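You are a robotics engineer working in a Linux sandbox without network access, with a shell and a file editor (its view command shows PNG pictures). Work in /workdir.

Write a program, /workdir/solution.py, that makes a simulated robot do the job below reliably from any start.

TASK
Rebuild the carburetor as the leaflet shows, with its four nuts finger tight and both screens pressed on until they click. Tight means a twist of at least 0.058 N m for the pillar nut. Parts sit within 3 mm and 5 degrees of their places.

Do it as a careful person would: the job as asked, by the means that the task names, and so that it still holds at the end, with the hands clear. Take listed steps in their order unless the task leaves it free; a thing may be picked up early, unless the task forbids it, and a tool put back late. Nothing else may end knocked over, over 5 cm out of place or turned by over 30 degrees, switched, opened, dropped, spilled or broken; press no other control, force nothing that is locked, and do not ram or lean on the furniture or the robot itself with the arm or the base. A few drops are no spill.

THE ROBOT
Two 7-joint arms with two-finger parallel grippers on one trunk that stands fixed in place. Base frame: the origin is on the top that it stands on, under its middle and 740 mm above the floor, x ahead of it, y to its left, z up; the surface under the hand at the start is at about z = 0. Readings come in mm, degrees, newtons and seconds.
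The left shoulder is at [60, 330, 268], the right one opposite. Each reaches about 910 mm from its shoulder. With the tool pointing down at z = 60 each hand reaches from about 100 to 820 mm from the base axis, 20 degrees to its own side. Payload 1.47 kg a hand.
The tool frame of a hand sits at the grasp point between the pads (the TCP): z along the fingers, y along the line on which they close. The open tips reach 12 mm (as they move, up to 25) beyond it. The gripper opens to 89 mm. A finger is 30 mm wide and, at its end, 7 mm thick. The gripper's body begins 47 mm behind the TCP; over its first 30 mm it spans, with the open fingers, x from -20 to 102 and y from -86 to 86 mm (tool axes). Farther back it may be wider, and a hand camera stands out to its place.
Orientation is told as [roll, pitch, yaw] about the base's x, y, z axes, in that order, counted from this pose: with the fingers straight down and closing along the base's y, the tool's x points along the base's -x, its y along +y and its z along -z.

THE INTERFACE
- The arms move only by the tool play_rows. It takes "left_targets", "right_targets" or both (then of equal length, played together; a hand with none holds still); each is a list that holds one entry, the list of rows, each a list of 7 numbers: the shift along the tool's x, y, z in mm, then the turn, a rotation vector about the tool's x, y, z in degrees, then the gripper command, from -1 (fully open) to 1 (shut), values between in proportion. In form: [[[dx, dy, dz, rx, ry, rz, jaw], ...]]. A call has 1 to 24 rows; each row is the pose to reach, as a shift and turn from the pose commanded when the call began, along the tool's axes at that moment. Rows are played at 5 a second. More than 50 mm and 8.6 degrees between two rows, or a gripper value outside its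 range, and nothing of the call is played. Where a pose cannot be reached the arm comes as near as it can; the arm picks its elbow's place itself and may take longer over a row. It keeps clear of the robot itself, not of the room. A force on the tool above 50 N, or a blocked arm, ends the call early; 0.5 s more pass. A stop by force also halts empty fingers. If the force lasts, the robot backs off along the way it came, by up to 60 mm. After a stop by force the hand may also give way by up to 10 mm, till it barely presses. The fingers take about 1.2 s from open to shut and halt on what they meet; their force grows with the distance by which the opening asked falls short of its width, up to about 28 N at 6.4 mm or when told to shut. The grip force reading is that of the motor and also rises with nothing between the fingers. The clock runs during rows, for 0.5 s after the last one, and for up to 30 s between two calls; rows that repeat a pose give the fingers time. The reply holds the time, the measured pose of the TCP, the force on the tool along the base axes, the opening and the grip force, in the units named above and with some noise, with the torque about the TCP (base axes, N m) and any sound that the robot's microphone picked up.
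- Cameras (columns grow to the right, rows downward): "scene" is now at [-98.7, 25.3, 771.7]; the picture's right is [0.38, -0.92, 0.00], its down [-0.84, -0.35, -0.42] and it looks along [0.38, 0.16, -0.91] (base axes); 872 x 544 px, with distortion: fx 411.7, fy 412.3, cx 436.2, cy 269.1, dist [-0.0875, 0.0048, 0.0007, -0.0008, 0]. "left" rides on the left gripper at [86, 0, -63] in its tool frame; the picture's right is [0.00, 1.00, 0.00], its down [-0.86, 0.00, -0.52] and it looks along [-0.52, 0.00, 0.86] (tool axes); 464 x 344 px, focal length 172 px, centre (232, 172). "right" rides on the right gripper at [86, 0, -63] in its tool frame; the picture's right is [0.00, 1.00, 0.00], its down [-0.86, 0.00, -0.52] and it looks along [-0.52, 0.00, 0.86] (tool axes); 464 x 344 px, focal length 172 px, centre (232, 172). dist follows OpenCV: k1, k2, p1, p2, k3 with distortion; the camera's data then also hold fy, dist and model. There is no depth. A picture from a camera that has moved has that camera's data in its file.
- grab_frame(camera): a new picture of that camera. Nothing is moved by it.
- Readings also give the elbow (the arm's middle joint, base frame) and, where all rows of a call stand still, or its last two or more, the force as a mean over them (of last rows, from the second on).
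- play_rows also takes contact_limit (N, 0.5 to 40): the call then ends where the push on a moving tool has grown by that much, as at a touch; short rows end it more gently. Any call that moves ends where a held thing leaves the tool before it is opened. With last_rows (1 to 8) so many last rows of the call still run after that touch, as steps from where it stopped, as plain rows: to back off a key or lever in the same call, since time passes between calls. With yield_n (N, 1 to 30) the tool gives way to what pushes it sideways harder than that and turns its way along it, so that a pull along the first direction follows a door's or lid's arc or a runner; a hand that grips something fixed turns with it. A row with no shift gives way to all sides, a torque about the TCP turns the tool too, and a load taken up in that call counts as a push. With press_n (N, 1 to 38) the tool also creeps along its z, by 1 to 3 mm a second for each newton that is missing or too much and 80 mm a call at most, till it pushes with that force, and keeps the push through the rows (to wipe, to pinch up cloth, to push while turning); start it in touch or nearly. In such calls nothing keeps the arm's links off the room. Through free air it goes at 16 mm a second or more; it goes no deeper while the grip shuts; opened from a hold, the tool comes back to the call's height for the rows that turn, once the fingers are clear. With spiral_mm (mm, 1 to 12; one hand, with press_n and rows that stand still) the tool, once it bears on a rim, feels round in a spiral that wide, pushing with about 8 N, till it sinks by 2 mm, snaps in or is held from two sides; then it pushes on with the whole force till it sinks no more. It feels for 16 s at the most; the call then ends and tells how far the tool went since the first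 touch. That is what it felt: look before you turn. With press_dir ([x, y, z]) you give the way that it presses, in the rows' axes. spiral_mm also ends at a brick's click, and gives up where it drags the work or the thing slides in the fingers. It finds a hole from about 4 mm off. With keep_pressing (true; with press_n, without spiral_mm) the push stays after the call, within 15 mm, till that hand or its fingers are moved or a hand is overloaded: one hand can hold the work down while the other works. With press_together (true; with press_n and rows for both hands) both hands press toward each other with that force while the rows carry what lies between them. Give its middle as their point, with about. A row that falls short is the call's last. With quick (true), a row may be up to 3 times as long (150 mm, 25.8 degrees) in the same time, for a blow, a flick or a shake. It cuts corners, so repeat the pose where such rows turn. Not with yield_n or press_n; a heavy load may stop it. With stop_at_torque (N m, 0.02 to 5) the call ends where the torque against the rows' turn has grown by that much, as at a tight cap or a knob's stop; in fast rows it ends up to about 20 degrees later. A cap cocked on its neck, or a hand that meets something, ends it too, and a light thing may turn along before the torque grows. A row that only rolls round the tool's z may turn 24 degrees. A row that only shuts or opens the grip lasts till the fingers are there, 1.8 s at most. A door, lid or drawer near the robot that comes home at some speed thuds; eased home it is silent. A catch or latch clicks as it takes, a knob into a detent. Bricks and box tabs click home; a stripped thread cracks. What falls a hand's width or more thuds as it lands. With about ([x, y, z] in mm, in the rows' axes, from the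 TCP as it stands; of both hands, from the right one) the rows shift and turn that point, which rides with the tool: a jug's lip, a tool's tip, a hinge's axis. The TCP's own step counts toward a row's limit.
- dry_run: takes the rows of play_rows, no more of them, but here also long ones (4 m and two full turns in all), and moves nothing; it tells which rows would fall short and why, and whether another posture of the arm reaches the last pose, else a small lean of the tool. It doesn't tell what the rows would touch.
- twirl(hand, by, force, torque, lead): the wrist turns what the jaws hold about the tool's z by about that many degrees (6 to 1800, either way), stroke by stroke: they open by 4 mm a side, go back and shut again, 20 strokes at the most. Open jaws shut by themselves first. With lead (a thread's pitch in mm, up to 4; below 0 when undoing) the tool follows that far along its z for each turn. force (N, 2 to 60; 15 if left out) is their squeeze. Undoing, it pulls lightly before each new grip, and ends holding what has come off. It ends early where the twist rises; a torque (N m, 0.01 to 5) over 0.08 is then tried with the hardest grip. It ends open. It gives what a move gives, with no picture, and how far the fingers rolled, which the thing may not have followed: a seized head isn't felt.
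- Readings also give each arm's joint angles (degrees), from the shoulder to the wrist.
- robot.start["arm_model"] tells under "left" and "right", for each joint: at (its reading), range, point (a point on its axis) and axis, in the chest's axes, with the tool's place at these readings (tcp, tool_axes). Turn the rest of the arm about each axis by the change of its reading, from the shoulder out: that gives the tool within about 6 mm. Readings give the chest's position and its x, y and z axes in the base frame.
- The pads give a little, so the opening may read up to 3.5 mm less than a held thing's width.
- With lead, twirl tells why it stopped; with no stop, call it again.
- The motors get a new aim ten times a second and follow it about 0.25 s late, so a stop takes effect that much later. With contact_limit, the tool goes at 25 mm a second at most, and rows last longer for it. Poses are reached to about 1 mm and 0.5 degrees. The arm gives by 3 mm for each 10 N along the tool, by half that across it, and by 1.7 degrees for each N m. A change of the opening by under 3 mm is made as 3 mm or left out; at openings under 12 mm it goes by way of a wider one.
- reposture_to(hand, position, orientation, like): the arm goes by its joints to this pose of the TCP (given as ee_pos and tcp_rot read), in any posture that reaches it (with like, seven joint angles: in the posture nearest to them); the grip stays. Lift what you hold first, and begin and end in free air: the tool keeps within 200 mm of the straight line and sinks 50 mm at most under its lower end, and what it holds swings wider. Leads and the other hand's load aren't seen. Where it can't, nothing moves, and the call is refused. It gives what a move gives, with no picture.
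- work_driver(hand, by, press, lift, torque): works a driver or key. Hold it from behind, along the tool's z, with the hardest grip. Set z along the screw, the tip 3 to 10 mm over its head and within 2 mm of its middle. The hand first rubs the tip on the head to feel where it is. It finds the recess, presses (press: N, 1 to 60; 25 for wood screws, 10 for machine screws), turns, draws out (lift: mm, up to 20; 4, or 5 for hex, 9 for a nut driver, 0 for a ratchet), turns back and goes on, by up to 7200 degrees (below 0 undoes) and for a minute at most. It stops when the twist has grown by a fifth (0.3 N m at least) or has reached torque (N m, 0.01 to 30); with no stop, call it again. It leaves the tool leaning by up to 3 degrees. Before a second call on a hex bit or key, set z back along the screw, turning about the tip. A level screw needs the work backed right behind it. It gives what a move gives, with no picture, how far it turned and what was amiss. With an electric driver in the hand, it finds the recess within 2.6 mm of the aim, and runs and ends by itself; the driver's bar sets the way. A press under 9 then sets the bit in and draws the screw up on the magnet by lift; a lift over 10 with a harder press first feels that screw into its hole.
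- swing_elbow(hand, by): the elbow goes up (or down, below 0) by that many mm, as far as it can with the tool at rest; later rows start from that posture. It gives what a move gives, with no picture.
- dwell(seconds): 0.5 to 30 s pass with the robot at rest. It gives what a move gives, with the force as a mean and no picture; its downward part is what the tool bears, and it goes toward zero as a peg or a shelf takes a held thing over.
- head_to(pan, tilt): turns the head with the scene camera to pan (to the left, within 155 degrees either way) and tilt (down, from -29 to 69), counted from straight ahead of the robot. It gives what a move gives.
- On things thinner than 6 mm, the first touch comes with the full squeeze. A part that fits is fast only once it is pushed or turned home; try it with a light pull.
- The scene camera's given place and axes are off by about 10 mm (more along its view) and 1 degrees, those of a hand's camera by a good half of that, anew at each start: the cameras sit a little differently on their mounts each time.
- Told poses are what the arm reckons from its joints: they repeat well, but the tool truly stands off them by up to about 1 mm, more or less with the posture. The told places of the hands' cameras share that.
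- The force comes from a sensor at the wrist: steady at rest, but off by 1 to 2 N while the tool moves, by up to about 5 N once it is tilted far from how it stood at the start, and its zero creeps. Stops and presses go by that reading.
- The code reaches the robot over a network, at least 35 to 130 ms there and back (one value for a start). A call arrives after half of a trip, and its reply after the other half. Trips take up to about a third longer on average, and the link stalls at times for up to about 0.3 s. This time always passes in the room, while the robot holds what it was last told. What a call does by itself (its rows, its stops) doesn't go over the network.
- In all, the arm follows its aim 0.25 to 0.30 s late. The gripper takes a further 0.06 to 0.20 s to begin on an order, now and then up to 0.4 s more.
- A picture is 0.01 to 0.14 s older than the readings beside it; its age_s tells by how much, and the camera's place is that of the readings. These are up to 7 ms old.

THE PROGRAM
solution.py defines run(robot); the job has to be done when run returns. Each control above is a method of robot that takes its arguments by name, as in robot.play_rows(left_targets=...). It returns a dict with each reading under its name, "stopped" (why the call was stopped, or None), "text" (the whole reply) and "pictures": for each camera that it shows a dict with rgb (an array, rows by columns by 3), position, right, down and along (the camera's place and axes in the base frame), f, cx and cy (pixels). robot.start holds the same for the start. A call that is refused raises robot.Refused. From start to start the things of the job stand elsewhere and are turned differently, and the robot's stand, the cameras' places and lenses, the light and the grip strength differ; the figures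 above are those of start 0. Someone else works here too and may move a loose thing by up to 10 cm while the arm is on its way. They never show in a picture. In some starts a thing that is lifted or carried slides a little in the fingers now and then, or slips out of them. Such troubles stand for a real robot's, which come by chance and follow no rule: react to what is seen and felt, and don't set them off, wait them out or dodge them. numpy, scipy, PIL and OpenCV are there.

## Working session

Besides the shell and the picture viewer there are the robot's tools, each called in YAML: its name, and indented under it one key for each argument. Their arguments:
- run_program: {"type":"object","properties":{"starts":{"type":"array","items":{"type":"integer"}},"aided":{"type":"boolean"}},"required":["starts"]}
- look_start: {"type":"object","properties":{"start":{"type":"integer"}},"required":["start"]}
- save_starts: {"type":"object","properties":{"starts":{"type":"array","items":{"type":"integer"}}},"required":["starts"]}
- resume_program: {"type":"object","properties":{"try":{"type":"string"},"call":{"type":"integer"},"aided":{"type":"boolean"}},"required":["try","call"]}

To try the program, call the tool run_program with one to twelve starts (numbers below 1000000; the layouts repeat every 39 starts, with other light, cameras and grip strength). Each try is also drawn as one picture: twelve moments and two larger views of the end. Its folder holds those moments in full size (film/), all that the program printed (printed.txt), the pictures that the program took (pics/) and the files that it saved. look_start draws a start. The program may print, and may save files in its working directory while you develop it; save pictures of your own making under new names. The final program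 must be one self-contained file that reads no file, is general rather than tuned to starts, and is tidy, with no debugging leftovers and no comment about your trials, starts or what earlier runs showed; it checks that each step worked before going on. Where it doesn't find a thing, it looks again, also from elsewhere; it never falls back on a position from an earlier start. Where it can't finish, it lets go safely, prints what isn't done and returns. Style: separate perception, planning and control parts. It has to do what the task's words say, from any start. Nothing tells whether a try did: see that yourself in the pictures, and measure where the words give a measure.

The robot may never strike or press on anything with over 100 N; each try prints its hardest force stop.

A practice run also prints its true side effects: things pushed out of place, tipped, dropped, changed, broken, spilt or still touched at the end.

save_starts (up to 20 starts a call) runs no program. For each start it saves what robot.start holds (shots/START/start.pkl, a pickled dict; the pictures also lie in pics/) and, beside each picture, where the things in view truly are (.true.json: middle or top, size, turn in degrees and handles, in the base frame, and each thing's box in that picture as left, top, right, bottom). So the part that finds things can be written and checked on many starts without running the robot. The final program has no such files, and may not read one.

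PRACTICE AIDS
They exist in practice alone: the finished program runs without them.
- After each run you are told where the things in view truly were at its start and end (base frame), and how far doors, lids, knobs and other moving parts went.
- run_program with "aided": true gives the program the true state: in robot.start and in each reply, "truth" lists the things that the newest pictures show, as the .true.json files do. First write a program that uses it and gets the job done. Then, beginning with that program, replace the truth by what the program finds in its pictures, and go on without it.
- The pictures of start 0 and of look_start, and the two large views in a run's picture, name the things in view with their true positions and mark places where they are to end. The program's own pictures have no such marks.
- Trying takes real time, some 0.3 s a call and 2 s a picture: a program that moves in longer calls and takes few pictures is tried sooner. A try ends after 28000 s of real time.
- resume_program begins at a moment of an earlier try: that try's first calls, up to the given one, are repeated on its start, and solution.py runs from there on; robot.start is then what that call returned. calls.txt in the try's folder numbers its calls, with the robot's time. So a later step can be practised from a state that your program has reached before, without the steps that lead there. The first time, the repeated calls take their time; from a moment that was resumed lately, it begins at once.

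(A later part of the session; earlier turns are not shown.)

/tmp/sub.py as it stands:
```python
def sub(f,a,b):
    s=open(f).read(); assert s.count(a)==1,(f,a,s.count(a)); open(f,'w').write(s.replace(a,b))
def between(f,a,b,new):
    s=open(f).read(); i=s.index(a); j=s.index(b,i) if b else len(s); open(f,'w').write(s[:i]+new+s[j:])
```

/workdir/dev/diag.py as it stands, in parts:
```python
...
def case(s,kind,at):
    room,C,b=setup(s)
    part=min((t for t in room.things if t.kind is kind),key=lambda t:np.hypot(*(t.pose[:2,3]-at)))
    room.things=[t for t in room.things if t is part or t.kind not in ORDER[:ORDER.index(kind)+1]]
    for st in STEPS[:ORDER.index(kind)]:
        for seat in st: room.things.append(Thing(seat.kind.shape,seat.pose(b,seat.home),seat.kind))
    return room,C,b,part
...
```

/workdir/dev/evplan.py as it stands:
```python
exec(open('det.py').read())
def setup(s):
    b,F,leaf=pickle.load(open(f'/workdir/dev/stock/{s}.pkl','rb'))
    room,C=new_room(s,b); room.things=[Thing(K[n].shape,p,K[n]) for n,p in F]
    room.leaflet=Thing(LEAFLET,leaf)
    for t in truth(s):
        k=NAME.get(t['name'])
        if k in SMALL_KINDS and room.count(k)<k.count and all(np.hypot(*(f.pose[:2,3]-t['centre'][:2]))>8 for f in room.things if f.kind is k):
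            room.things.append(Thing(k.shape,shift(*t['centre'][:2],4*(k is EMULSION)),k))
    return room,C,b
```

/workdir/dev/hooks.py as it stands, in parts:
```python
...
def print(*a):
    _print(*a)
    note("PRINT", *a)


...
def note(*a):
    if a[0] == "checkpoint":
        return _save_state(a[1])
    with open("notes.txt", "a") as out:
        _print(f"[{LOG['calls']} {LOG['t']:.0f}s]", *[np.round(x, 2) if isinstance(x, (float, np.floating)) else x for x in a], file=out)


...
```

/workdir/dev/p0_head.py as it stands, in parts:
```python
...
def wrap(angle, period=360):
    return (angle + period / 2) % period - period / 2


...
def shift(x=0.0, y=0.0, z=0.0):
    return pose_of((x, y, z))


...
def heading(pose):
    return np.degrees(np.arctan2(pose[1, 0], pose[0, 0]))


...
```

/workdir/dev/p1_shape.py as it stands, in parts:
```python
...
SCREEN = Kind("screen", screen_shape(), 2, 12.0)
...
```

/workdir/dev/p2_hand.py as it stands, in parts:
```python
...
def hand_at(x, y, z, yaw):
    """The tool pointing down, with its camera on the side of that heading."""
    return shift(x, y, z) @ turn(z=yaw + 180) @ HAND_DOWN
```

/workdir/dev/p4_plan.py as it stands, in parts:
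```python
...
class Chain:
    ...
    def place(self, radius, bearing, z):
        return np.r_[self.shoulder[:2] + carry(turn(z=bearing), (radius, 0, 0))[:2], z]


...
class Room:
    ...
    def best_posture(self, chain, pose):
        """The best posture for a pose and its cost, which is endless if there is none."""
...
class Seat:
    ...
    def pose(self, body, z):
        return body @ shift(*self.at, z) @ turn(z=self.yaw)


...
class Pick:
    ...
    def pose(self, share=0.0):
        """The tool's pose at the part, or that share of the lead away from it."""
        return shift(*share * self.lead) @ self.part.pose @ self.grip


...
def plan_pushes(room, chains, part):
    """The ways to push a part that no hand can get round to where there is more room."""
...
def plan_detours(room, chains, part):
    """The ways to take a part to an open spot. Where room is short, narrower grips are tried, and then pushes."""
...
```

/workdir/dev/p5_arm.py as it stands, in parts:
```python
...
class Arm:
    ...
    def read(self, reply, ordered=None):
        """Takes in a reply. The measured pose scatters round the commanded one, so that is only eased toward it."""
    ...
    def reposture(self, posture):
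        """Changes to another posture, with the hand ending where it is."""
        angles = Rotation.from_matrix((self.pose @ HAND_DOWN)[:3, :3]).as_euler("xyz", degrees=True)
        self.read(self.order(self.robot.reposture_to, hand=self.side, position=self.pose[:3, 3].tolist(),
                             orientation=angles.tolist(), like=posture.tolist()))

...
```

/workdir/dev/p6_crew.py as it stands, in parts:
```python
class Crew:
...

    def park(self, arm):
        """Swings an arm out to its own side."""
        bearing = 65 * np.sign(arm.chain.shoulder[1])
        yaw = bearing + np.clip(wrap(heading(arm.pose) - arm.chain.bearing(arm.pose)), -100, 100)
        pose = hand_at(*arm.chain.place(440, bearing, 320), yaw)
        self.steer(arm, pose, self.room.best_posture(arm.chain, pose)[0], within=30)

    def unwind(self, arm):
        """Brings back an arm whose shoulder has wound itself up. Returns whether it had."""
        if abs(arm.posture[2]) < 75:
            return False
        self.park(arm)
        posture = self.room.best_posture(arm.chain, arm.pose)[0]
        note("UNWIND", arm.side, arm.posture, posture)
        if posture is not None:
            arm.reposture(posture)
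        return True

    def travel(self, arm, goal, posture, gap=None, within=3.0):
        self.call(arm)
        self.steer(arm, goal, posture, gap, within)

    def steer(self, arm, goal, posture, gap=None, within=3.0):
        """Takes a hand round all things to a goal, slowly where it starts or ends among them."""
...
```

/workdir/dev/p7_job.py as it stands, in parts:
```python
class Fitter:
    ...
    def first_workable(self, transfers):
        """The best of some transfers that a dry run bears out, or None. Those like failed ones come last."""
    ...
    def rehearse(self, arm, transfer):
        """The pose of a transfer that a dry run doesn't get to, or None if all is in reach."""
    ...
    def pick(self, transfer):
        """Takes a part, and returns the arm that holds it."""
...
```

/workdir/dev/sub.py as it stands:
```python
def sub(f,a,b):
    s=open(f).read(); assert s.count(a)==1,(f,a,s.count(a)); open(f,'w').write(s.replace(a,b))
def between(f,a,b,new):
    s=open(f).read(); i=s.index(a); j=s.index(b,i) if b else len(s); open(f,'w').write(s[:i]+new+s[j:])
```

```bash
cd /workdir/dev; cat p7_job.py; cat x1.py hooks.py build.sh
```

```text
class Fitter:
    """Takes the parts one by one and fits them to the body."""

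    def __init__(self, crew):
        self.crew, self.room = crew, crew.room
        self.placed, self.last_seen = {}, {}
        self.cover_offset = np.eye(4)
        self.attempt, self.failures = [], []

    def fit(self, seat):
        """Fills a seat and fastens the part there, starting afresh after each setback."""
        setback, setbacks = None, 0
        for _ in range(14):
            try:
                if setback:
                    self.recover(seat, setback)
                setback = None
                if seat not in self.placed:
                    self.advance(seat)
                if seat in self.placed:
                    return self.fasten(seat)
            except Setback as trouble:
                print(f"Setback: {trouble}.")
                note("SETBACK", self.crew.working.pose[:3, 3], self.crew.working.gap)
                setback, setbacks = trouble, setbacks + 1
                if setbacks > 7:
                    break
        raise Setback(f"the {seat.kind.name} could not be fitted")

    def recover(self, seat, setback):
        """Gets the hand clear and empty, and forgets what is no longer known."""
        arm, room = self.crew.working, self.room
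        if isinstance(setback, Lost):
            self.forget(setback.part, setback.near)
        else:
            self.failures += self.attempt
        self.attempt = []
        arm.follow([raised(arm.pose, 45)], pace=0.3)
        if arm.load:
            self.put_aside(arm)
        if isinstance(setback, Lost) and np.hypot(*(setback.near - seat.pose(room.body.pose, 0)[:2, 3])) < 6:
            self.inspect(seat, setback.part)

    def forget(self, part, near):
        """Marks a part as one that has to be found anew near a place."""
        self.room.things = [thing for thing in self.room.things if thing is not part]
        self.placed = {seat: thing for seat, thing in self.placed.items() if thing is not part}
        self.last_seen[part.kind] = near

    def advance(self, seat):
        """Does what comes next for an empty seat: finds a part, stands it up, moves it aside or mounts it."""
        kind, hold, room = seat.kind, HOLDS[seat.kind], self.room
        parts = [thing for thing in room.things if thing.kind is kind and thing not in self.placed.values()]
        if not parts or kind in self.last_seen:
            near = self.last_seen.pop(kind, room.body.pose[:2, 3])
            return self.crew.seek(kind, near)
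        end = seat.pose(room.body.pose, seat.let_go)
        goals = [(end @ turn(z=yaw), 0.0) for yaw in range(0, 360, kind.period if kind.period > 60 else 15)]
        direct = [transfer for part in parts if part.upright
                  for transfer in plan_transfers(room, self.arm_costs(seat), part, hold, grips_from_above(hold), goals)]
        transfer = self.first_workable([transfer for transfer in direct if transfer.pick.cost < 7])
        for part in parts:
            if not transfer:
                later = 2 + min((transfer.cost - transfer.pick.cost for transfer in direct), default=0)
                detours = plan_detours(room, {chain: cost + later for chain, cost in self.arm_costs().items()}, part)
                transfer = self.first_workable(direct + detours)
        if not transfer:
            self.crew.misses.append((kind, parts[0].middle[:2]))
            raise Lost(parts[0], parts[0].middle, "can't be reached")
        if isinstance(transfer, Push):
            self.push(transfer)
        elif transfer in direct:
            self.mount(self.pick(transfer), seat, transfer)
        else:
            self.put_down(self.pick(transfer), transfer.goal, transfer.posture)

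    def arm_costs(self, seat=None):
        """For each arm, a cost for a change of arms and for screwing close to its own foot."""
        def cramped(arm):
            return seat and seat.kind is NUT and arm.chain.radius(seat.pose(self.room.body.pose, 0)) < 215

        return {arm.chain: 1.5 * (arm is not self.crew.working) + 3 * bool(cramped(arm)) for arm in self.crew.hands}

    def arm_of(self, pick):
        return next(arm for arm in self.crew.arms if arm.chain is pick.chain)

    def first_workable(self, transfers):
        """The best of some transfers that a dry run bears out, or None. Those like failed ones come last."""
        def likeness(transfer, others):
            return sum(transfer.pick.chain is chain and effort(bad, pose, 8, 12) < 1
                       for chain, bad in others for pose in (transfer.pick.pose(), transfer.end))

        refused = []
        for transfer in sorted(transfers, key=lambda transfer: transfer.cost + 3 * likeness(transfer, self.failures)):
            if len(refused) < 10 and not likeness(transfer, refused):
                pick, arm = transfer.pick, self.arm_of(transfer.pick)
                self.crew.call(arm)
                snag = self.rehearse(arm, transfer)
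                if snag is not None and self.crew.unwind(arm):
                    snag = self.rehearse(arm, transfer)
                if snag is None:
                    note("PLAN", pick.part.kind.name, pick.part.pose[:2, 3].round(), arm.side, transfer.cost, pick.cost, "lean", round(lean(pick.pose())), round(lean(transfer.end)), "lead", pick.lead.round(), "gap", pick.hold.open_gap, "to", transfer.goal[:3, 3].round(), arm.posture.round())
                    self.attempt = [(arm.chain, pick.pose())]
                    return transfer
                refused.append((arm.chain, snag))
        return None

    def rehearse(self, arm, transfer):
        """The pose of a transfer that a dry run doesn't get to, or None if all is in reach."""
        pick, end, skin = transfer.pick, transfer.end, hand_skin(transfer.pick.hold.open_gap)
        there = thinned(plan_way(self.room, arm.chain, arm.pose, arm.posture, pick.pose(1), pick.posture, skin), 10)
        onward = [] if isinstance(transfer, Push) else [pick.pose(1), *thinned(plan_way(
            self.room, arm.chain, pick.pose(1), pick.posture, raised(end, 45), transfer.posture, skin, low=True), 11)]
        if arm.reaches(*there, pick.pose(), *onward, end):
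            return None
        return end if arm.reaches(*there, pick.pose()) else pick.pose()

    def push(self, transfer):
        """Slides a part over the bench. It may stray from the fingertips' way, so it is looked for afterwards."""
        pick, arm = transfer.pick, self.arm_of(transfer.pick)
        self.crew.travel(arm, pick.pose(1), pick.posture, pick.hold.open_gap)
        if not arm.feel(pick.pose(), pace=0.08):
            arm.feel(transfer.end, limit=20)
            note(" pushed", LOG["reply"]["stopped"], arm.pose[:3, 3] - transfer.end[:3, 3])
            arm.move(pick.pose(), pace=0.3)
        arm.move(pick.pose(1), pace=0.3)
        self.failures += self.attempt
        self.forget(pick.part, transfer.goal[:2, 3])

    def pick(self, transfer):
        """Takes a part, and returns the arm that holds it."""
        pick = transfer.pick
        arm, part, hold = self.arm_of(pick), pick.part, pick.hold

        def missed(what):
            self.crew.misses.append((part.kind, part.middle[:2]))
            self.failures += self.attempt
            return Lost(part, part.middle, what)

        self.crew.travel(arm, pick.pose(1), pick.posture, hold.open_gap)
        pose = locate(self.crew.look(arm), part)
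        if pose is None:
            raise missed("isn't where it was")
        part.pose = pose
        arm.move(pick.pose(1 - 9 / np.linalg.norm(pick.lead)), pace=0.3)
        if arm.feel(pick.pose(), pace=0.08) and effort(arm.pose, pick.pose(), 3, 90) > 1:
            arm.follow([pick.pose(1)], pace=0.3)
            raise missed("is blocked, or has been moved")
        arm.set_gap(hold.width - hold.squeeze)
        if arm.gap > hold.width + 1:
            note(" closing again", arm.gap)
            arm.play([raised(arm.commanded, 0.7)] * 4)
        held = inverse(arm.pose) @ part.pose
        held[1, 3] = 0
        note(" gripped", arm.gap, LOG["reply"][arm.side + "_gripper_force"], arm.force, arm.pose[:3, 3] - pick.pose()[:3, 3])
        if not hold.fits(arm.gap):
            arm.set_gap(hold.open_gap)
            arm.follow([pick.pose(1)], pace=0.3)
            raise missed("didn't come between the fingers")
        self.room.things.remove(part)
        arm.load = Load(part, held, arm.gap)
        arm.move(shift(*pick.lead) @ arm.commanded, pace=0.3)
        self.attempt = [(arm.chain, transfer.end)]
        return arm

    def put_aside(self, arm):
        """Puts what a hand holds on an open spot, the same way up as it is held."""
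        part, grip = arm.load.part, inverse(arm.load.pose)
        rest = shift(z=part.pose[2, 3]) @ pose_of(axes=part.pose[:3, :3]) if not part.upright else np.eye(4)
        goals = [(self.room.best_posture(arm.chain, goal @ grip), cost, goal)
                 for goal, cost in open_goals(self.room, part, rest, arm.pose[:2, 3])]
        (posture, _), _, goal = min(goals, key=lambda goal: goal[0][1] + goal[1])
        self.put_down(arm, goal, posture)

    def put_down(self, arm, goal, posture):
        part, end = arm.load.part, goal @ inverse(arm.load.pose)
        self.crew.travel(arm, raised(end, 14), posture)
        arm.feel(raised(end, -4), limit=3)
        part.pose = shift(*(arm.pose @ arm.load.pose)[:2, 3] - goal[:2, 3]) @ goal
        part.shape = part.kind.shape if part.upright else part.kind.shape.fallen
        note(" put down", (arm.pose @ arm.load.pose)[:3, 3] - goal[:3, 3], arm.force)
        arm.let_go(13)
        self.room.things.append(part)
        arm.rise(45)

    def sight_body(self, view):
        """The body's pose as this hand sees it, by the cover once that is on."""
        covered = any(seat.kind is COVER for seat in self.placed)
        shape, offset = (COVER.shape, self.cover_offset) if covered else (BODY, np.eye(4))
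        pose = refine([view], shape, self.room.body.pose @ offset, (1.5, 1.5, 0.5, 0, 0, 0.3))
        note(" site", (pose @ inverse(offset))[:3, 3] - self.room.body.pose[:3, 3], support([view], shape, pose)[0])
        return pose @ inverse(offset)

    def mount(self, arm, seat, transfer):
        """Brings the held part over its seat and feels it in."""
        kind, part, body = seat.kind, arm.load.part, self.room.body.pose
        spin, load = inverse(seat.pose(body, seat.let_go)) @ transfer.goal, arm.load

        def aim(z, offset=np.eye(4)):
            return seat.pose(body, z) @ offset @ spin @ inverse(load.pose)

        def height():
            return (inverse(body) @ arm.pose @ load.pose)[2, 3]

        self.crew.travel(arm, aim(seat.hover) @ shift(-95 * (kind is COVER)), transfer.posture)
        view = self.crew.look(arm)
        LOG["views"][-1].update(kind=kind.name, held=load.pose, role="hover")
        load.pose = locate_in_hand(view, kind.shape, load.pose, kind.period > 60)
        note(" held", load.pose[:3, 3] - LOG["views"][-1]["held"][:3, 3], arm.gap)
        view.screens.append((inverse(view.tool @ load.pose), part.shape.bounds))
        body = self.sight_body(view)
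        arm.move(aim(seat.hover), pace=0.3)
        arm.feel(aim(seat.enters + 4), pace=1.0)
        for offset in FEELING_PATTERN:
            if offset is not FEELING_PATTERN[0]:
                clear = max(height() + 1, seat.enters + 2)
                arm.move(raised(arm.commanded, clear - height()), aim(clear, offset), pace=0.1)
            before = np.inf
            while before - 0.5 > height() > seat.deep_enough:
                before = height()
                if before > seat.past_rim + 1.5:
                    arm.feel(raised(arm.commanded, seat.past_rim - before), limit=3, pace=0.016)
                else:
                    arm.feel(raised(arm.commanded, seat.deepest - before), limit=6)
                note(" lowered", bool(LOG["reply"]["stopped"]), offset[:2, 3], (inverse(seat.pose(body, 0)) @ arm.pose @ load.pose)[:3, 3], arm.force)
            if height() <= seat.deep_enough:
                break
        else:
            raise Setback(f"the {kind.name} doesn't go in")
        self.record(seat, part, spin)
        if kind is NUT:
            return
        arm.let_go()
        if not seat.bottoms_out:
            self.see_sunk(arm, load.width)
        arm.rise(42)
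        view = self.crew.look(arm)
        LOG["views"][-1].update(kind=kind.name, seat=seat.pose(body, seat.home) @ spin, role="after")
        if not shows_seated(view, kind, seat.pose(body, seat.home) @ spin):
            raise Lost(part, part.pose[:3, 3], "doesn't show in its seat")
        if kind is COVER:
            self.cover_offset = inverse(body) @ refine([view], COVER.shape, body, (1, 1, 0.2, 0, 0, 0.5))
            note(" cover offset", self.cover_offset[:3, 3], heading(self.cover_offset))

    def record(self, seat, part, spin=np.eye(4)):
        part.shape, part.pose = seat.kind.shape, seat.pose(self.room.body.pose, seat.home) @ spin
        self.room.things.append(part)
        self.placed[seat] = part
        self.last_seen.pop(seat.kind, None)

    def inspect(self, seat, part):
        """Looks whether a part that was lost right over its seat sits in it after all."""
        pose = seat.pose(self.room.body.pose, seat.home)
        views = self.crew.look_at(np.array([[*pose[:2, 3], DECK + 5]]), 3.3, (DECK + 115, DECK + 150))
        if seat.kind is not NUT and any(shows_seated(view, seat.kind, pose) for view in views):
            self.record(seat, part)

    def see_sunk(self, arm, width):
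        """Makes sure that a part which was let go in its hole has sunk below the fingertips."""
        low = arm.pose
        arm.set_gap(width - 5)
        note(" sunk?", width - arm.gap)
        if arm.gap < width - 3:
            return
        arm.set_gap(width + 9)
        arm.move(raised(low, 22), pace=0.3)
        arm.set_gap(width - 14)
        for twist in (5, -5, 0):
            if not arm.feel(raised(low, 1.2), limit=9):
                return
            arm.follow([raised(arm.pose, -1) @ turn(z=twist), raised(arm.pose, -1)], pace=0.1)
        raise Setback("a part is stuck in the mouth of its hole")

    def fasten(self, seat):
        if seat.kind is NUT:
            self.screw_down(seat)
        elif seat.kind is SCREEN:
            self.press_on(seat)

    def come_over(self, seat, height, gap):
        """Brings the handiest arm's fingertips to a height over a seat, and returns that arm."""
        at, costs, options = seat.pose(self.room.body.pose, height + tip_reach(gap))[:3, 3], self.arm_costs(seat), []
        for arm in self.crew.hands:
            for yaw in range(-180, 180, 15):
                pose = hand_at(*at, heading(arm.pose) + yaw)
                posture, cost = self.room.best_posture(arm.chain, pose)
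                options.append((cost + costs[arm.chain] + abs(yaw) / 45, arm, pose, posture))
        _, arm, pose, posture = min(options, key=lambda option: option[0])
        if arm is self.crew.working and effort(arm.pose, pose, 12, 2) < 1:
            arm.move(raised(arm.commanded, at[2] - arm.commanded[2, 3]), pace=0.3, gap=gap)
        else:
            self.crew.travel(arm, pose, posture, gap)
        return arm

    def touch_top(self, arm, reach):
        """Feels down with the fingertips. Returns the height over the body at which they meet something, or 0."""
        touched = arm.feel(raised(arm.commanded, -reach), limit=3, pace=0.06)
        return touched * (arm.pose[2, 3] - tip_reach(arm.gap) - DECK)

    def screw_down(self, seat):
        """Turns a nut until it is tight, and feels whether it has gone all the way down."""
        arm, hold, nut = self.crew.working, HOLDS[NUT], self.placed[seat]
        if not arm.load:
            arm = self.come_over(seat, seat.rests + NUT_HEIGHT + 18, hold.open_gap)
            if self.touch_top(arm, NUT_HEIGHT + 18 - hold.tips + 2):
                raise Setback("the fingers don't get round a pillar nut")
            arm.set_gap(0)
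            if not hold.fits(arm.gap):
                raise Lost(nut, nut.pose[:3, 3], "isn't on its stud")
        start, tight = arm.commanded, False
        for call in range(1, 13):
            tight = arm.twirl(720, FINGER_TIGHT)
            note(" after twirl", arm.pose[:3, 3] - start[:3, 3], wrap(heading(arm.pose) - heading(start)), arm.gap, arm.posture)
            if tight:
                break
            arm.follow([pose_of(raised(start, -min(call, 2))[:3, 3], arm.pose[:3, :3])])
        arm.follow([raised(arm.pose, 26)], pace=0.3)
        view = self.crew.look(arm)
        shows_seated(view, NUT, nut.pose)
        LOG["views"][-1].update(kind=NUT.name, seat=nut.pose, role="after")
        arm.set_gap(0)
        proud = self.touch_top(arm, 22) - seat.home - NUT_HEIGHT
        note(" nut proud", proud, arm.force)
        arm.follow([raised(arm.pose, 25)], pace=0.3)
        if proud < -4:
            raise Lost(nut, nut.pose[:3, 3], "isn't on its stud")
        if not tight or proud > 2.5:
            raise Setback("a pillar nut isn't screwed home")

    def press_on(self, seat):
        """Presses a screen on its dome until it snaps over the trumpet's rim."""
        arm, screen = self.come_over(seat, DOME_TOP + 18, 20), self.placed[seat]
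        top = self.touch_top(arm, 24)
        note(" touched", top)
        if not top:
            raise Lost(screen, screen.pose[:3, 3], "isn't on its trumpet")
        snapped = any(arm.press(force) for force in (14, 21, 28, 35))
        note(" pressed", snapped, arm.pose[2, 3] - tip_reach(arm.gap) - DECK, arm.force, LOG["reply"].get("heard"))
        arm.follow([raised(arm.pose, 35)], pace=0.3)
        if not snapped:
            raise Setback("a screen doesn't snap on")

    def stand_down(self):
        """Leaves the hands empty and clear of the work."""
        arm = self.crew.working
        try:
            if arm.load:
                arm.follow([raised(arm.pose, 45)], pace=0.3)
                self.put_aside(arm)
            self.crew.park(arm)
        except Setback as setback:
            print(f"Setback: {setback}.")


def run(robot):
    try:
        crew = Crew(robot)
        crew.survey()
    except Setback as setback:
        print(f"Nothing is fitted: {setback}.")
        return
    work(Fitter(crew), [seat for step in STEPS for seat in step])


def work(fitter, seats):
    """Fills the seats in their order, as far as that can be done."""
    for done, seat in enumerate(seats):
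        note("checkpoint", fitter)
        try:
            fitter.fit(seat)
        except Setback as setback:
            print(f"Stopped: {setback}. Not done: {', '.join(left.kind.name for left in seats[done:])}.")
            break
    else:
        print("The carburetor is rebuilt.")
    fitter.stand_down()


def run(robot):
    f = resumed(robot, "022_start16", 496)
    old = f.room
    room = Room([arm.chain for arm in f.crew.arms], old.body.pose)
    room.things, room.leaflet = old.things, old.leaflet
    f.room = f.crew.room = room
    work(f, [seat for step in STEPS for seat in step if seat not in f.placed])


# ---- development hooks (not part of the final program) ----
import copyreg as _copyreg, pickle as _pickle, time as _time, traceback as _traceback
np.set_printoptions(precision=2, suppress=True, linewidth=170)
LOG = {"views": [], "calls": 0, "t": 0.0}


_print = print


def print(*a):
    _print(*a)
    note("PRINT", *a)


def _save_state(keep):

    class P(_pickle.Pickler):
        def persistent_id(self, o):
            if isinstance(o, Kind): return ("kind", o.name)
            if isinstance(o, Seat): return ("seat", [s for st in STEPS for s in st].index(o))
            if isinstance(o, _Spy): return ("robot", 0)
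            if isinstance(o, Shape):
                for k in LARGE_KINDS + SMALL_KINDS:
                    if o is k.shape: return ("shape", k.name)
            if isinstance(o, type) and o.__name__ in globals() and globals()[o.__name__] is o and o.__module__ == __name__: return ("class", o.__name__)
            return None

        def reducer_override(self, o):
            if type(o).__module__ == __name__ and not isinstance(o, type) and type(o).__name__ != "function":
                return _copyreg._reconstructor, (type(o), object, None), o.__dict__
            return NotImplemented
    with open(f"state_{LOG['calls']}.pkl", "wb") as out:
        P(out).dump(keep)


def resumed(robot, run, call):
    import glob
    kinds = {k.name: k for k in LARGE_KINDS + SMALL_KINDS}

    class U(_pickle.Unpickler):
        def persistent_load(self, i):
            return {"kind": lambda n: kinds[n], "shape": lambda n: kinds[n].shape, "robot": lambda n: robot, "seat": lambda n: [s for st in STEPS for s in st][n], "class": lambda n: globals()[n]}[i[0]](i[1])
    f = U(open(f"/workdir/runs/{run}/state_{call}.pkl", "rb")).load()
    LOG["crew"], LOG["calls"] = f.crew, call
    for a in f.crew.arms:
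        a.read(robot.start)
    robot.start.setdefault("pictures", {})["left"] = robot.grab_frame(camera="left")["pictures"]["left"]
    return f


def note(*a):
    if a[0] == "checkpoint":
        return _save_state(a[1])
    with open("notes.txt", "a") as out:
        _print(f"[{LOG['calls']} {LOG['t']:.0f}s]", *[np.round(x, 2) if isinstance(x, (float, np.floating)) else x for x in a], file=out)


class _Spy:
    def __init__(self, robot):
        self._r, self.start, self.Refused = robot, robot.start, robot.Refused

    def __getattr__(self, name):
        def call(**k):
            LOG["calls"] += 1
            try:
                r = getattr(self._r, name)(**k)
            except self.Refused as e:
                LOG["calls"] -= 1
                note("REFUSED", name, str(e)[:200])
                raise
            LOG["t"] = r.get("t", LOG["t"])
            if name == "grab_frame":
                LOG["picture"] = r["pictures"][k["camera"]]
            LOG["reply"] = r
            if "passed its limit" in (r.get("stopped") or ""):
                note("FORCE STOP", name, r["stopped"][:110])
            return r
        return call


_look = Arm.look


def _logged_look(self, screens=()):
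    LOG["tag"] = __import__("sys")._getframe(2).f_code.co_name
    v = _look(self, screens)
    p = dict(LOG["picture"])
    p["rgb"] = cv2.imencode(".png", p["rgb"])[1]
    LOG["views"].append(dict(call=LOG["calls"], side=self.side, tool=v.tool, pose=self.pose, gap=self.gap, picture=p, posture=self.posture, mount=self.mount, tag=LOG.get("tag")))
    return v


Arm.look = _logged_look
_init = Crew.__init__


def _logged_init(self, robot):
    LOG["crew"] = self
    _init(self, robot)


Crew.__init__ = _logged_init
_run = run


def run(robot):
    t0 = _time.time()
    try:
        _run(_Spy(robot))
    except Exception:
        note('CRASH', _traceback.format_exc()[-1500:]); _print(_traceback.format_exc().strip().split("\n")[-1][-90:])
    finally:
        f = LOG.get("crew")
        out = dict(views=LOG["views"], start={k: v for k, v in robot.start.items() if k != "pictures"})
        if f is not None and hasattr(f, "room"):
            out.update(body=f.room.body.pose, mounts={a.side: a.mount for a in f.arms}, whites={a.side: a.white for a in f.arms}, leaflet=f.room.leaflet.pose)
        _pickle.dump(out, open("log.pkl", "wb"))
        note("real", _time.time() - t0, "cpu", _time.process_time(), "wall", _time.strftime("%H:%M:%S"))
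#!/bin/bash
# build.sh dev [extra.py] | final
cd /workdir/dev
if [ "$1" = final ]; then cat p[0-9]_*.py | python3 strip_notes.py > ../solution.py; else cat p[0-9]_*.py $2 hooks.py > ../solution.py; fi
python3 -m py_compile ../solution.py && wc -l ../solution.py; rm -rf ../__pycache__
```

```bash
cd /workdir; cut -c1-260 runs/031_start16/notes.txt | head -60; cat dev/evpush.py; cat dev/diag.py
```

```text
[498 0s] PLAN screen [173. 315.] left 13.81 4.84 lean 63 63 lead [ 0.  0. 33.] gap 20 to [184. 380.  -1.] [ 105.   73. -135.  151.   42.   94.  -85.]
[503 1981s]  pushed None [0.14 0.6  0.75]
[515 2003s]   suspects screen [(np.float64(0.85), array([183., 374.]))]
[527 2022s]   recognise screen [182.56 374.43] 6 [(np.float64(0.83), 0)]
[527 2022s] FOUND screen [182.71 374.33   9.45] 0 0.83
[528 2022s]   dry run: left hand would fall short: row 6, 7, 8 (row 6: joint 3 at its end (1 is at the shoulder); short by 10.0 mm and 16.0 degrees; another posture of the arm reaches the last pose)
[529 2022s]   dry run: left hand would fall short: row 6, 7, 8 (row 6: joint 3 at its end (1 is at the shoulder); short by 10.0 mm and 16.0 degrees; another posture of the arm reaches the last pose)
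[530 2028s] UNWIND left [  10.    59.8 -117.   105.    52.6  104.7   56.2] [-60.24  -7.31  -4.51 109.8   -0.44  77.77  99.  ]
[532 2031s]   dry run: left hand would fall short: row 20, 21, 22, 23, 24 (row 20: the arm would meet the robot's body; short by 3.0 mm and 1.0 degrees; another posture of the arm reaches the last pose)
[534 2031s]   dry run: left hand would fall short: row 21, 22, 23, 24 (row 21: joint 1 at its end (1 is at the shoulder); short by 9.0 mm and 2.0 degrees; another posture of the arm reaches the last pose)
[536 2031s]   dry run: left hand would fall short: row 18, 19, 20, 21, 22, 23, 24 (row 18: joint 1 at its end (1 is at the shoulder); short by 6.0 mm and 1.0 degrees; another posture of the arm reaches the last pose)
[538 2031s]   dry run: left hand would fall short: row 21, 22, 23, 24 (row 21: joint 1 at its end (1 is at the shoulder); short by 21.0 mm and 0.0 degrees; another posture of the arm reaches the last pose)
[540 2031s]   dry run: left hand would fall short: row 22, 23, 24 (row 22: joint 1 at its end (1 is at the shoulder); short by 11.0 mm and 0.0 degrees; another posture of the arm reaches the last pose)
[542 2031s]   dry run: left hand would fall short: row 17, 18, 19, 20, 21, 22, 23, 24 (row 17: joint 1 at its end (1 is at the shoulder); short by 17.0 mm and 6.0 degrees; another posture of the arm reaches the last pose)
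[544 2031s]   dry run: left hand would fall short: row 17, 18, 19, 20, 21, 22, 23, 24 (row 17: joint 1 at its end (1 is at the shoulder); short by 4.0 mm and 1.0 degrees; another posture of the arm reaches the last pose)
[546 2031s]   dry run: left hand would fall short: row 20, 21, 22, 23, 24 (row 20: joint 1 at its end (1 is at the shoulder); short by 15.0 mm and 0.0 degrees; another posture of the arm reaches the last pose)
[548 2031s]   dry run: left hand would fall short: row 8, 9, 10, 11, 12, 13, 14, 22, 23, 24 (row 8: the arm would meet the robot's body; short by 5.0 mm and 20.0 degrees; another posture of the arm reaches the last pose)
[549 2031s]   dry run: left hand would fall short: row 8, 9, 10, 11 (row 8: the arm would meet the robot's body; short by 5.0 mm and 20.0 degrees; another posture of the arm reaches the last pose)
[550 2031s]   dry run: left hand would fall short: row 18, 19, 20, 21, 22, 23, 24 (row 18: joint 1, 7 at its end (1 is at the shoulder); short by 10.0 mm and 4.0 degrees; another posture of the arm reaches the last pose)
[551 2031s] PRINT Setback: the screen can't be reached.
[551 2031s] SETBACK [245.8 729.7 319.7] 29.7
[564 2056s]   suspects screen [(np.float64(0.84), array([183., 374.]))]
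[576 2074s]   recognise screen [182.83 374.46] 6 [(np.float64(0.83), 0)]
[576 2074s] FOUND screen [182.87 374.32   9.78] 0 0.8
[577 2074s]   dry run: left hand would fall short: row 8, 9, 10, 11, 12, 13, 14, 15, 16, 17, 18, 19, 20, 21, 22, 23, 24 (row 8: the arm would meet the robot's body; short by 1.0 mm and 24.0 degrees; another posture of the arm reaches the last pose)
[578 2074s]   dry run: left hand would fall short: row 8, 9, 10, 11 (row 8: the arm would meet the robot's body; short by 1.0 mm and 24.0 degrees; another posture of the arm reaches the last pose)
[579 2074s]   dry run: left hand would fall short: row 8, 10, 11, 12, 13, 22, 23, 24 (row 8: the arm would meet the robot's body; short by 1.0 mm and 9.0 degrees; another posture of the arm reaches the last pose)
[580 2074s]   dry run: left hand would fall short: row 8, 10, 11 (row 8: the arm would meet the robot's body; short by 1.0 mm and 9.0 degrees; another posture of the arm reaches the last pose)
[581 2074s]   dry run: left hand would fall short: row 9, 10, 11, 12, 13, 14, 15, 16, 17, 18, 19, 20, 21, 22, 23, 24 (row 9: the arm would meet the robot's body; short by 0.0 mm and 13.0 degrees; another posture of the arm reaches the last pose)
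[582 2074s]   dry run: left hand would fall short: row 9, 10, 11 (row 9: the arm would meet the robot's body; short by 0.0 mm and 13.0 degrees; another posture of the arm reaches the last pose)
[582 2074s] PRINT Setback: the screen can't be reached.
[582 2074s] SETBACK [200.  434.5 184.9] 29.7
[595 2098s]   suspects screen [(np.float64(0.84), array([183., 375.])), (np.float64(0.26), array([186., 388.]))]
[607 2117s]   recognise screen [182.81 374.6 ] 6 [(np.float64(0.82), 0)]
[607 2117s] FOUND screen [182.82 374.41   9.8 ] 0 0.76
[608 2117s]   dry run: left hand would fall short: row 9, 10, 11, 12, 13, 14, 15, 16, 17, 18, 19, 20, 21, 22 (row 9: the arm would meet the robot's body; short by 1.0 mm and 14.0 degrees; another posture of the arm reaches the last pose)
[609 2117s]   dry run: left hand would fall short: row 9, 10, 11 (row 9: the arm would meet the robot's body; short by 1.0 mm and 14.0 degrees; another posture of the arm reaches the last pose)
[610 2117s]   dry run: left hand would fall short: row 10, 11, 12, 13, 22 (row 10: the arm would meet the robot's body; short by 328.0 mm and 16.0 degrees; another posture of the arm reaches the last pose)
[611 2117s]   dry run: left hand would fall short: row 10, 11 (row 10: the arm would meet the robot's body; short by 328.0 mm and 16.0 degrees; another posture of the arm reaches the last pose)
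[612 2117s]   dry run: left hand would fall short: row 9, 10, 11, 12, 13, 20, 21, 22, 23, 24 (row 9: the arm would meet the robot's body; short by 0.0 mm and 18.0 degrees; another posture of the arm reaches the last pose)
[613 2117s]   dry run: left hand would fall short: row 9, 10, 11 (row 9: the arm would meet the robot's body; short by 0.0 mm and 18.0 degrees; another posture of the arm reaches the last pose)
[613 2117s] PRINT Setback: the screen can't be reached.
[613 2117s] SETBACK [199.4 434.1 184.7] 29.7
[626 2141s]   suspects screen [(np.float64(0.85), array([183., 374.]))]
[638 2159s]   recognise screen [182.86 374.49] 6 [(np.float64(0.83), 0)]
[638 2159s] FOUND screen [182.89 374.39   9.6 ] 0 0.74
[639 2159s]   dry run: left hand would fall short: row 8, 9, 10, 11, 12, 13, 14, 15, 16, 17, 18, 19, 20, 21, 22 (row 8: the arm would meet the robot's body; short by 1.0 mm and 24.0 degrees; another posture of the arm reaches the last pose)
[640 2159s]   dry run: left hand would fall short: row 8, 9, 10, 11 (row 8: the arm would meet the robot's body; short by 1.0 mm and 24.0 degrees; another posture of the arm reaches the last pose)
[641 2159s]   dry run: left hand would fall short: row 8, 9, 10, 11, 12, 13, 22, 23, 24 (row 8: the arm would meet the robot's body; short by 1.0 mm and 19.0 degrees; another posture of the arm reaches the last pose)
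[642 2159s]   dry run: left hand would fall short: row 8, 9, 10, 11 (row 8: the arm would meet the robot's body; short by 1.0 mm and 19.0 degrees; another posture of the arm reaches the last pose)
[643 2159s]   dry run: left hand would fall short: row 9, 10, 11, 12, 13, 20, 21, 22, 23, 24 (row 9: the arm would meet the robot's body; short by 0.0 mm and 14.0 degrees; another posture of the arm reaches the last pose)
[644 2159s]   dry run: left hand would fall short: row 9, 10, 11 (row 9: the arm would meet the robot's body; short by 0.0 mm and 14.0 degrees; another posture of the arm reaches the last pose)
[644 2159s] PRINT Setback: the screen can't be reached.
[644 2159s] SETBACK [200.3 434.7 185.4] 29.7
[657 2184s]   suspects screen [(np.float64(0.84), array([183., 375.]))]
[669 2202s]   recognise screen [182.73 374.59] 6 [(np.float64(0.83), 0)]
[669 2202s] FOUND screen [182.91 374.36   9.55] 0 0.71
[670 2202s]   dry run: left hand would fall short: row 9, 10, 11, 12, 13, 14, 15, 16, 17, 18, 19, 20, 21, 22 (row 9: the arm would meet the robot's body; short by 1.0 mm and 14.0 degrees; another posture of the arm reaches the last pose)
[671 2202s]   dry run: left hand would fall short: row 9, 10, 11 (row 9: the arm would meet the robot's body; short by 1.0 mm and 14.0 degrees; another posture of the arm reaches the last pose)
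[672 2202s]   dry run: left hand would fall short: row 10, 11, 12, 13, 22 (row 10: the arm would meet the robot's body; short by 328.0 mm and 15.0 degrees; another posture of the arm reaches the last pose)
exec(open('cover.py').read().split('cnt=Counter()')[0].replace("int(sys.argv[1])","0"))
def story(s,kind,at,yaw):
    room,C,b,part=case(s,kind,at); part.pose=shift(*at)@turn(z=yaw); out=[]
    for _ in range(4):
        r=feasible(room,C,part); out.append(f"{r[0]} {r[1]:.1f} {r[2]:.0f}")
        if r[0]!='STUCK': break
        t=time.time(); P=plan_pushes(room,{c:0 for c in C.values()},part)
        if not P: out.append('NO PUSH'); break
        p=min(P,key=lambda p:p.cost); step=p.goal[:3,3]-part.pose[:3,3]
        out.append(f"push({len(P)},{time.time()-t:.0f}s) {p.cost:.1f} {step[:2].round()} z{p.end[:3,2].round(1)}")
        part.pose=shift(*(step-PUSHING_RUN*unit(step)))@part.pose
    print(s,kind.name,at,' | '.join(out),flush=True)
exec(open('evplan.py').read())
from collections import Counter
ORDER=[st[0].kind for st in STEPS]
def case(s,kind,at):
    room,C,b=setup(s)
    part=min((t for t in room.things if t.kind is kind),key=lambda t:np.hypot(*(t.pose[:2,3]-at)))
    room.things=[t for t in room.things if t is part or t.kind not in ORDER[:ORDER.index(kind)+1]]
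    for st in STEPS[:ORDER.index(kind)]:
        for seat in st: room.things.append(Thing(seat.kind.shape,seat.pose(b,seat.home),seat.kind))
    return room,C,b,part
def blockers(room,chain,pose,skin,part,backs=(0,40,80)):
    P=carry(np.array([pose@shift(z=-d) for d in backs]),skin).reshape(-1,3); out=[]
    if P[:,2].min()<0.6: out.append(('floor',round(P[:,2].min())))
    names={id(room.body):'body',id(room.bench):'bench',id(room.leaflet):'leaflet',id(room.pole):'pole'}
    for t in [*room.shunned,room.body,room.bench,room.leaflet,*room.things]:
        if t is part: continue
        d=t.distance(P).min()
        if d<0.3: out.append((names.get(id(t),t.kind.name if t.kind else 'robot'),round(d)))
    return out
CASES=[(1,FLOAT,(383,37)),(10,FLOAT,(553,-340)),(11,BOOSTER,(162,296)),(13,BOOSTER,(415,-18)),(16,JET,(522,106)),(16,SCREEN,(172,315)),(18,JET,(245,322))]
```

```bash
cd /workdir/dev; grep -c "dry run" ../runs/022_*/notes.txt; cat > /tmp/a.py <<'E'
exec(open('diag.py').read())
room,C,b,part=case(16,SCREEN,(172,315))
part.pose=shift(183,374)
t=time.time()
T=plan_detours(room,{c:0 for c in C.values()},part)
print(len(T),time.time()-t, C['left'].limits.T)
T.sort(key=lambda t:t.cost)
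for t in T[:25]:
    print(round(t.cost,1),round(t.pick.cost,1),t.pick.pose()[:3,2].round(1),t.pick.posture.round(),t.goal[:2,3].round(),t.posture.round())
E
python3 - < /tmp/a.py
```

```text
../runs/022_start0/notes.txt:53
../runs/022_start1/notes.txt:34
../runs/022_start10/notes.txt:5
../runs/022_start11/notes.txt:28
../runs/022_start13/notes.txt:14
../runs/022_start16/notes.txt:35
../runs/022_start18/notes.txt:21
../runs/022_start5/notes.txt:7
76 1.6421232223510742 [[-175. -116. -175.   -3. -175.  -95. -175.]
 [ 175.  118.  175.  181.  175.  178.  175.]]
6.3 4.6 [-0.  -0.8 -0.6] [-131.   22.   62.  160.    5.   61. -156.] [345. 590.] [ -84.   28.   15.  130.   50.   63. -153.]
6.3 4.6 [-0.  -0.8 -0.6] [-131.   22.   62.  160.    5.   61. -156.] [270. 540.] [-110.   22.   32.  144.   40.   59. -156.]
6.4 4.6 [-0.  -0.8 -0.6] [-131.   22.   62.  160.    5.   61. -156.] [195. 590.] [-117.   26.   26.  135.   28.   67. -156.]
6.6 4.6 [-0.  -0.8 -0.6] [-131.   22.   62.  160.    5.   61. -156.] [345. 590.] [ -70.   43.   13.  101.   18.   87. -156.]
6.7 4.6 [-0.  -0.8 -0.6] [-131.   22.   62.  160.    5.   61. -156.] [270. 540.] [ -90.   35.   28.  121.   10.   78. -156.]
6.8 4.6 [-0.  -0.8 -0.6] [-131.   22.   62.  160.    5.   61. -156.] [ 95. 615.] [-150.   19.   32.  149.   47.   57. -159.]
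6.9 4.6 [-0.  -0.8 -0.6] [-131.   22.   62.  160.    5.   61. -156.] [ 95. 615.] [-131.   32.   28.  126.   14.   75. -156.]
7.3 4.6 [-0.  -0.8 -0.6] [-131.   22.   62.  160.    5.   61. -156.] [195. 590.] [-101.   38.   29.  116.    0.   84. -159.]
7.5 4.6 [-0.  -0.8 -0.6] [-131.   22.   62.  160.    5.   61. -156.] [195. 590.] [-155.   17.   55.  160.   66.   46. -162.]
7.6 6.4 [-0.  -0.7 -0.7] [  -0.  -15.  -62.  171.   11.   53. -156.] [270. 540.] [-114.   12.   45.  151.   42.   48. -150.]
7.8 4.6 [-0.  -0.8 -0.6] [-131.   22.   62.  160.    5.   61. -156.] [195. 590.] [-12.  29. -25. 130. -22.  71. 156.]
7.9 6.4 [-0.  -0.7 -0.7] [  -0.  -15.  -62.  171.   11.   53. -156.] [345. 590.] [ -71.   19.   10.  136.   49.   52. -147.]
7.9 6.4 [-0.  -0.7 -0.7] [  -0.  -15.  -62.  171.   11.   53. -156.] [195. 590.] [-115.   15.   30.  144.   30.   55. -153.]
8.0 4.6 [-0.  -0.8 -0.6] [-131.   22.   62.  160.    5.   61. -156.] [270. 540.] [  0.  35. -28. 121. -10.  78. 156.]
8.0 4.6 [-0.  -0.8 -0.6] [-131.   22.   62.  160.    5.   61. -156.] [ 95. 615.] [-20.  23. -31. 142. -34.  62. 156.]
8.0 6.4 [-0.  -0.7 -0.7] [  -0.  -15.  -62.  171.   11.   53. -156.] [ 95. 615.] [-149.    7.   40.  156.   51.   48. -153.]
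8.0 4.6 [-0.  -0.8 -0.6] [-131.   22.   62.  160.    5.   61. -156.] [345. 590.] [ -4.  29. -13. 127. -46.  66. 153.]
8.2 6.4 [-0.  -0.7 -0.7] [  -0.  -15.  -62.  171.   11.   53. -156.] [270. 540.] [ -90.   22.   30.  133.   11.   65. -156.]
8.3 6.4 [-0.  -0.7 -0.7] [  -0.  -15.  -62.  171.   11.   53. -156.] [345. 590.] [ -72.   32.   18.  114.   15.   71. -153.]
8.3 6.4 [-0.  -0.7 -0.7] [  -0.  -15.  -62.  171.   11.   53. -156.] [195. 590.] [   1.  -11.  -87.  164.   68.   34. -150.]
8.4 6.4 [-0.  -0.7 -0.7] [  -0.  -15.  -62.  171.   11.   53. -156.] [ 95. 615.] [-138.   21.   37.  138.   13.   61. -153.]
8.5 4.6 [-0.  -0.8 -0.6] [-131.   22.   62.  160.    5.   61. -156.] [ 95. 615.] [-112.   39.   28.  113.   -9.   89. -165.]
8.5 4.6 [-0.  -0.8 -0.6] [-131.   22.   62.  160.    5.   61. -156.] [ 95. 615.] [-43.  34. -25. 120.  -7.  80. 159.]
8.5 4.6 [-0.  -0.8 -0.6] [-131.   22.   62.  160.    5.   61. -156.] [270. 540.] [ -74.   42.   32.  110.  -15.   92. -165.]
8.7 4.6 [-0.  -0.8 -0.6] [-131.   22.   62.  160.    5.   61. -156.] [ 95. 615.] [-130.   43.   -9.  167.  -77.  -65.  -33.]
```

```bash
cd /workdir/dev; cat > /tmp/a.py <<'E'
exec(open('sub.py').read())
between('p7_job.py','''        transfer = self.first_workable([transfer for transfer in direct if transfer.pick.cost < 7])''','''        if not transfer:
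            self.crew.misses''','''        transfer = next(filter(None, map(self.first_workable, self.choices(parts, direct))), None)
''')
sub('p7_job.py','''    def arm_costs(self, seat=None):''','''    def choices(self, parts, direct):
        """Lists of transfers to choose from: easy direct ones, then those by way of an open spot, then pushes."""
        yield [transfer for transfer in direct if transfer.pick.cost < 7]
        later = 2 + min((transfer.cost - transfer.pick.cost for transfer in direct), default=0)
        costs = {chain: cost + later for chain, cost in self.arm_costs().items()}
        for part in parts:
            yield direct + plan_detours(self.room, costs, part)
        for part in parts:
            yield plan_pushes(self.room, costs, part)

    def arm_costs(self, seat=None):''')
sub('p7_job.py','if len(refused) < 10 and','if len(refused) < 30 and')
between('p6_crew.py','''    def park(self, arm):''','''    def travel(self, arm''','''    def park(self, arm):
        """Swings an arm out to its own side."""
        bearing = 65 * np.sign(arm.chain.shoulder[1])
        yaw = bearing + np.clip(wrap(heading(arm.pose) - arm.chain.bearing(arm.pose)), -100, 100)
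        pose = hand_at(*arm.chain.place(440, bearing, 320), yaw)
        self.steer(arm, pose, self.room.best_posture(arm.chain, pose)[0], within=30)

    def unwind(self, arm):
        """Parks an arm and gives it its most relaxed posture there."""
        self.park(arm)
        posture = self.room.best_posture(arm.chain, arm.pose)[0]
        note("UNWIND", arm.side, arm.posture, posture)
        if posture is not None and np.abs(posture - arm.posture).max() > 20:
            arm.reposture(posture)

''')
sub('p7_job.py','''                if snag is not None and self.crew.unwind(arm):
                    snag = self.rehearse(arm, transfer)
''','''                if snag is not None and arm not in unwound and (abs(arm.posture[2]) > 75 or len(refused) > 1):
                    self.crew.unwind(arm)
                    unwound.append(arm)
                    snag = self.rehearse(arm, transfer)
''')
sub('p7_job.py','        refused = []\n','        refused, unwound = [], []\n')
E
python3 - < /tmp/a.py; sed -n 44,105p p7_job.py; ./build.sh dev x1.py
```

```text
    def forget(self, part, near):
        """Marks a part as one that has to be found anew near a place."""
        self.room.things = [thing for thing in self.room.things if thing is not part]
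        self.placed = {seat: thing for seat, thing in self.placed.items() if thing is not part}
        self.last_seen[part.kind] = near

    def advance(self, seat):
        """Does what comes next for an empty seat: finds a part, stands it up, moves it aside or mounts it."""
        kind, hold, room = seat.kind, HOLDS[seat.kind], self.room
        parts = [thing for thing in room.things if thing.kind is kind and thing not in self.placed.values()]
        if not parts or kind in self.last_seen:
            near = self.last_seen.pop(kind, room.body.pose[:2, 3])
            return self.crew.seek(kind, near)
        end = seat.pose(room.body.pose, seat.let_go)
        goals = [(end @ turn(z=yaw), 0.0) for yaw in range(0, 360, kind.period if kind.period > 60 else 15)]
        direct = [transfer for part in parts if part.upright
                  for transfer in plan_transfers(room, self.arm_costs(seat), part, hold, grips_from_above(hold), goals)]
        transfer = next(filter(None, map(self.first_workable, self.choices(parts, direct))), None)
        if not transfer:
            self.crew.misses.append((kind, parts[0].middle[:2]))
            raise Lost(parts[0], parts[0].middle, "can't be reached")
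        if isinstance(transfer, Push):
            self.push(transfer)
        elif transfer in direct:
            self.mount(self.pick(transfer), seat, transfer)
        else:
            self.put_down(self.pick(transfer), transfer.goal, transfer.posture)

    def choices(self, parts, direct):
        """Lists of transfers to choose from: easy direct ones, then those by way of an open spot, then pushes."""
        yield [transfer for transfer in direct if transfer.pick.cost < 7]
        later = 2 + min((transfer.cost - transfer.pick.cost for transfer in direct), default=0)
        costs = {chain: cost + later for chain, cost in self.arm_costs().items()}
        for part in parts:
            yield direct + plan_detours(self.room, costs, part)
        for part in parts:
            yield plan_pushes(self.room, costs, part)

    def arm_costs(self, seat=None):
        """For each arm, a cost for a change of arms and for screwing close to its own foot."""
        def cramped(arm):
            return seat and seat.kind is NUT and arm.chain.radius(seat.pose(self.room.body.pose, 0)) < 215

        return {arm.chain: 1.5 * (arm is not self.crew.working) + 3 * bool(cramped(arm)) for arm in self.crew.hands}

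    def arm_of(self, pick):
        return next(arm for arm in self.crew.arms if arm.chain is pick.chain)

    def first_workable(self, transfers):
        """The best of some transfers that a dry run bears out, or None. Those like failed ones come last."""
        def likeness(transfer, others):
            return sum(transfer.pick.chain is chain and effort(bad, pose, 8, 12) < 1
                       for chain, bad in others for pose in (transfer.pick.pose(), transfer.end))

        refused, unwound = [], []
        for transfer in sorted(transfers, key=lambda transfer: transfer.cost + 3 * likeness(transfer, self.failures)):
            if len(refused) < 30 and not likeness(transfer, refused):
                pick, arm = transfer.pick, self.arm_of(transfer.pick)
                self.crew.call(arm)
                snag = self.rehearse(arm, transfer)
                if snag is not None and arm not in unwound and (abs(arm.posture[2]) > 75 or len(refused) > 1):
                    self.crew.unwind(arm)
2433 ../solution.py
```

resume_program:
  try: "022_start16"
  call: 496

```text
start 16: the program ran to its end; ended at 2184 s after 138 calls; force stops 0; side effects: none; picture: runs/032_start16/film.png
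truly, at the start (base frame, mm): choke tube middle [278.0, 194.0, 13.0], turned -68.0 degrees; choke tube middle [53.0, 94.0, 13.0], turned 164.0 degrees; booster venturi middle [301.0, 72.0, 12.0], turned 105.0 degrees; booster venturi middle [373.0, 450.0, 12.0], turned -128.0 degrees; emulsion tube middle [480.0, 221.0, 28.0], turned -83.0 degrees; emulsion tube middle [486.0, 175.0, 28.0], turned -74.0 degrees; idle jet middle [398.0, 127.0, 14.0], turned -1.0 degrees; fuel float middle [380.0, -24.0, 17.0], turned 6.0 degrees; pump spring middle [221.0, 23.0, 10.0], turned 22.0 degrees; pump plunger middle [103.0, 85.0, 18.0], turned -27.0 degrees; carburetor cover middle [210.0, 520.0, 17.0], turned 132.0 degrees; air trumpet middle [269.0, 718.0, 18.0], turned 36.0 degrees; air trumpet middle [452.0, 658.0, 18.0], turned -88.0 degrees; pillar nut middle [351.0, 643.0, 25.0], turned -128.0 degrees; pillar nut middle [418.0, 248.0, 25.0], turned 118.0 degrees; pillar nut middle [375.0, 551.0, 25.0], turned 153.0 degrees
truly, at the end (base frame, mm): pump plunger middle [377.0, 281.0, 112.0], turned 49.0 degrees; carburetor cover middle [325.0, 325.0, 135.0], turned -90.0 degrees; air trumpet middle [305.0, 280.0, 142.0], turned -90.0 degrees; air trumpet middle [305.0, 370.0, 142.0], turned -89.0 degrees; pillar nut middle [347.0, 370.0, 153.0], turned -159.0 degrees; pillar nut middle [263.0, 280.0, 153.0], turned 80.0 degrees; pillar nut middle [263.0, 370.0, 153.0], turned 142.0 degrees; pillar nut middle [347.0, 280.0, 153.0], turned -159.0 degrees; gauze screen middle [305.0, 280.0, 165.0], turned -15.0 degrees; gauze screen middle [305.0, 370.0, 165.0], turned -94.0 degrees; bearing bridge middle [330.0, -720.0, 10.0], turned -88.0 degrees; bearing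 bridge middle [330.0, -775.0, 10.0], turned -92.0 degrees; camshaft rest middle [365.0, -617.0, 17.0], turned 0.0 degrees; yellow tray middle [345.0, 943.0, 18.0], turned -90.0 degrees; nut block middle [465.0, 560.0, 8.0], turned -90.0 degrees; cylinder head middle [320.0, -395.0, 59.0], turned -90.0 degrees
Setback: the screen didn't come between the fingers.
The carburetor is rebuilt.
```

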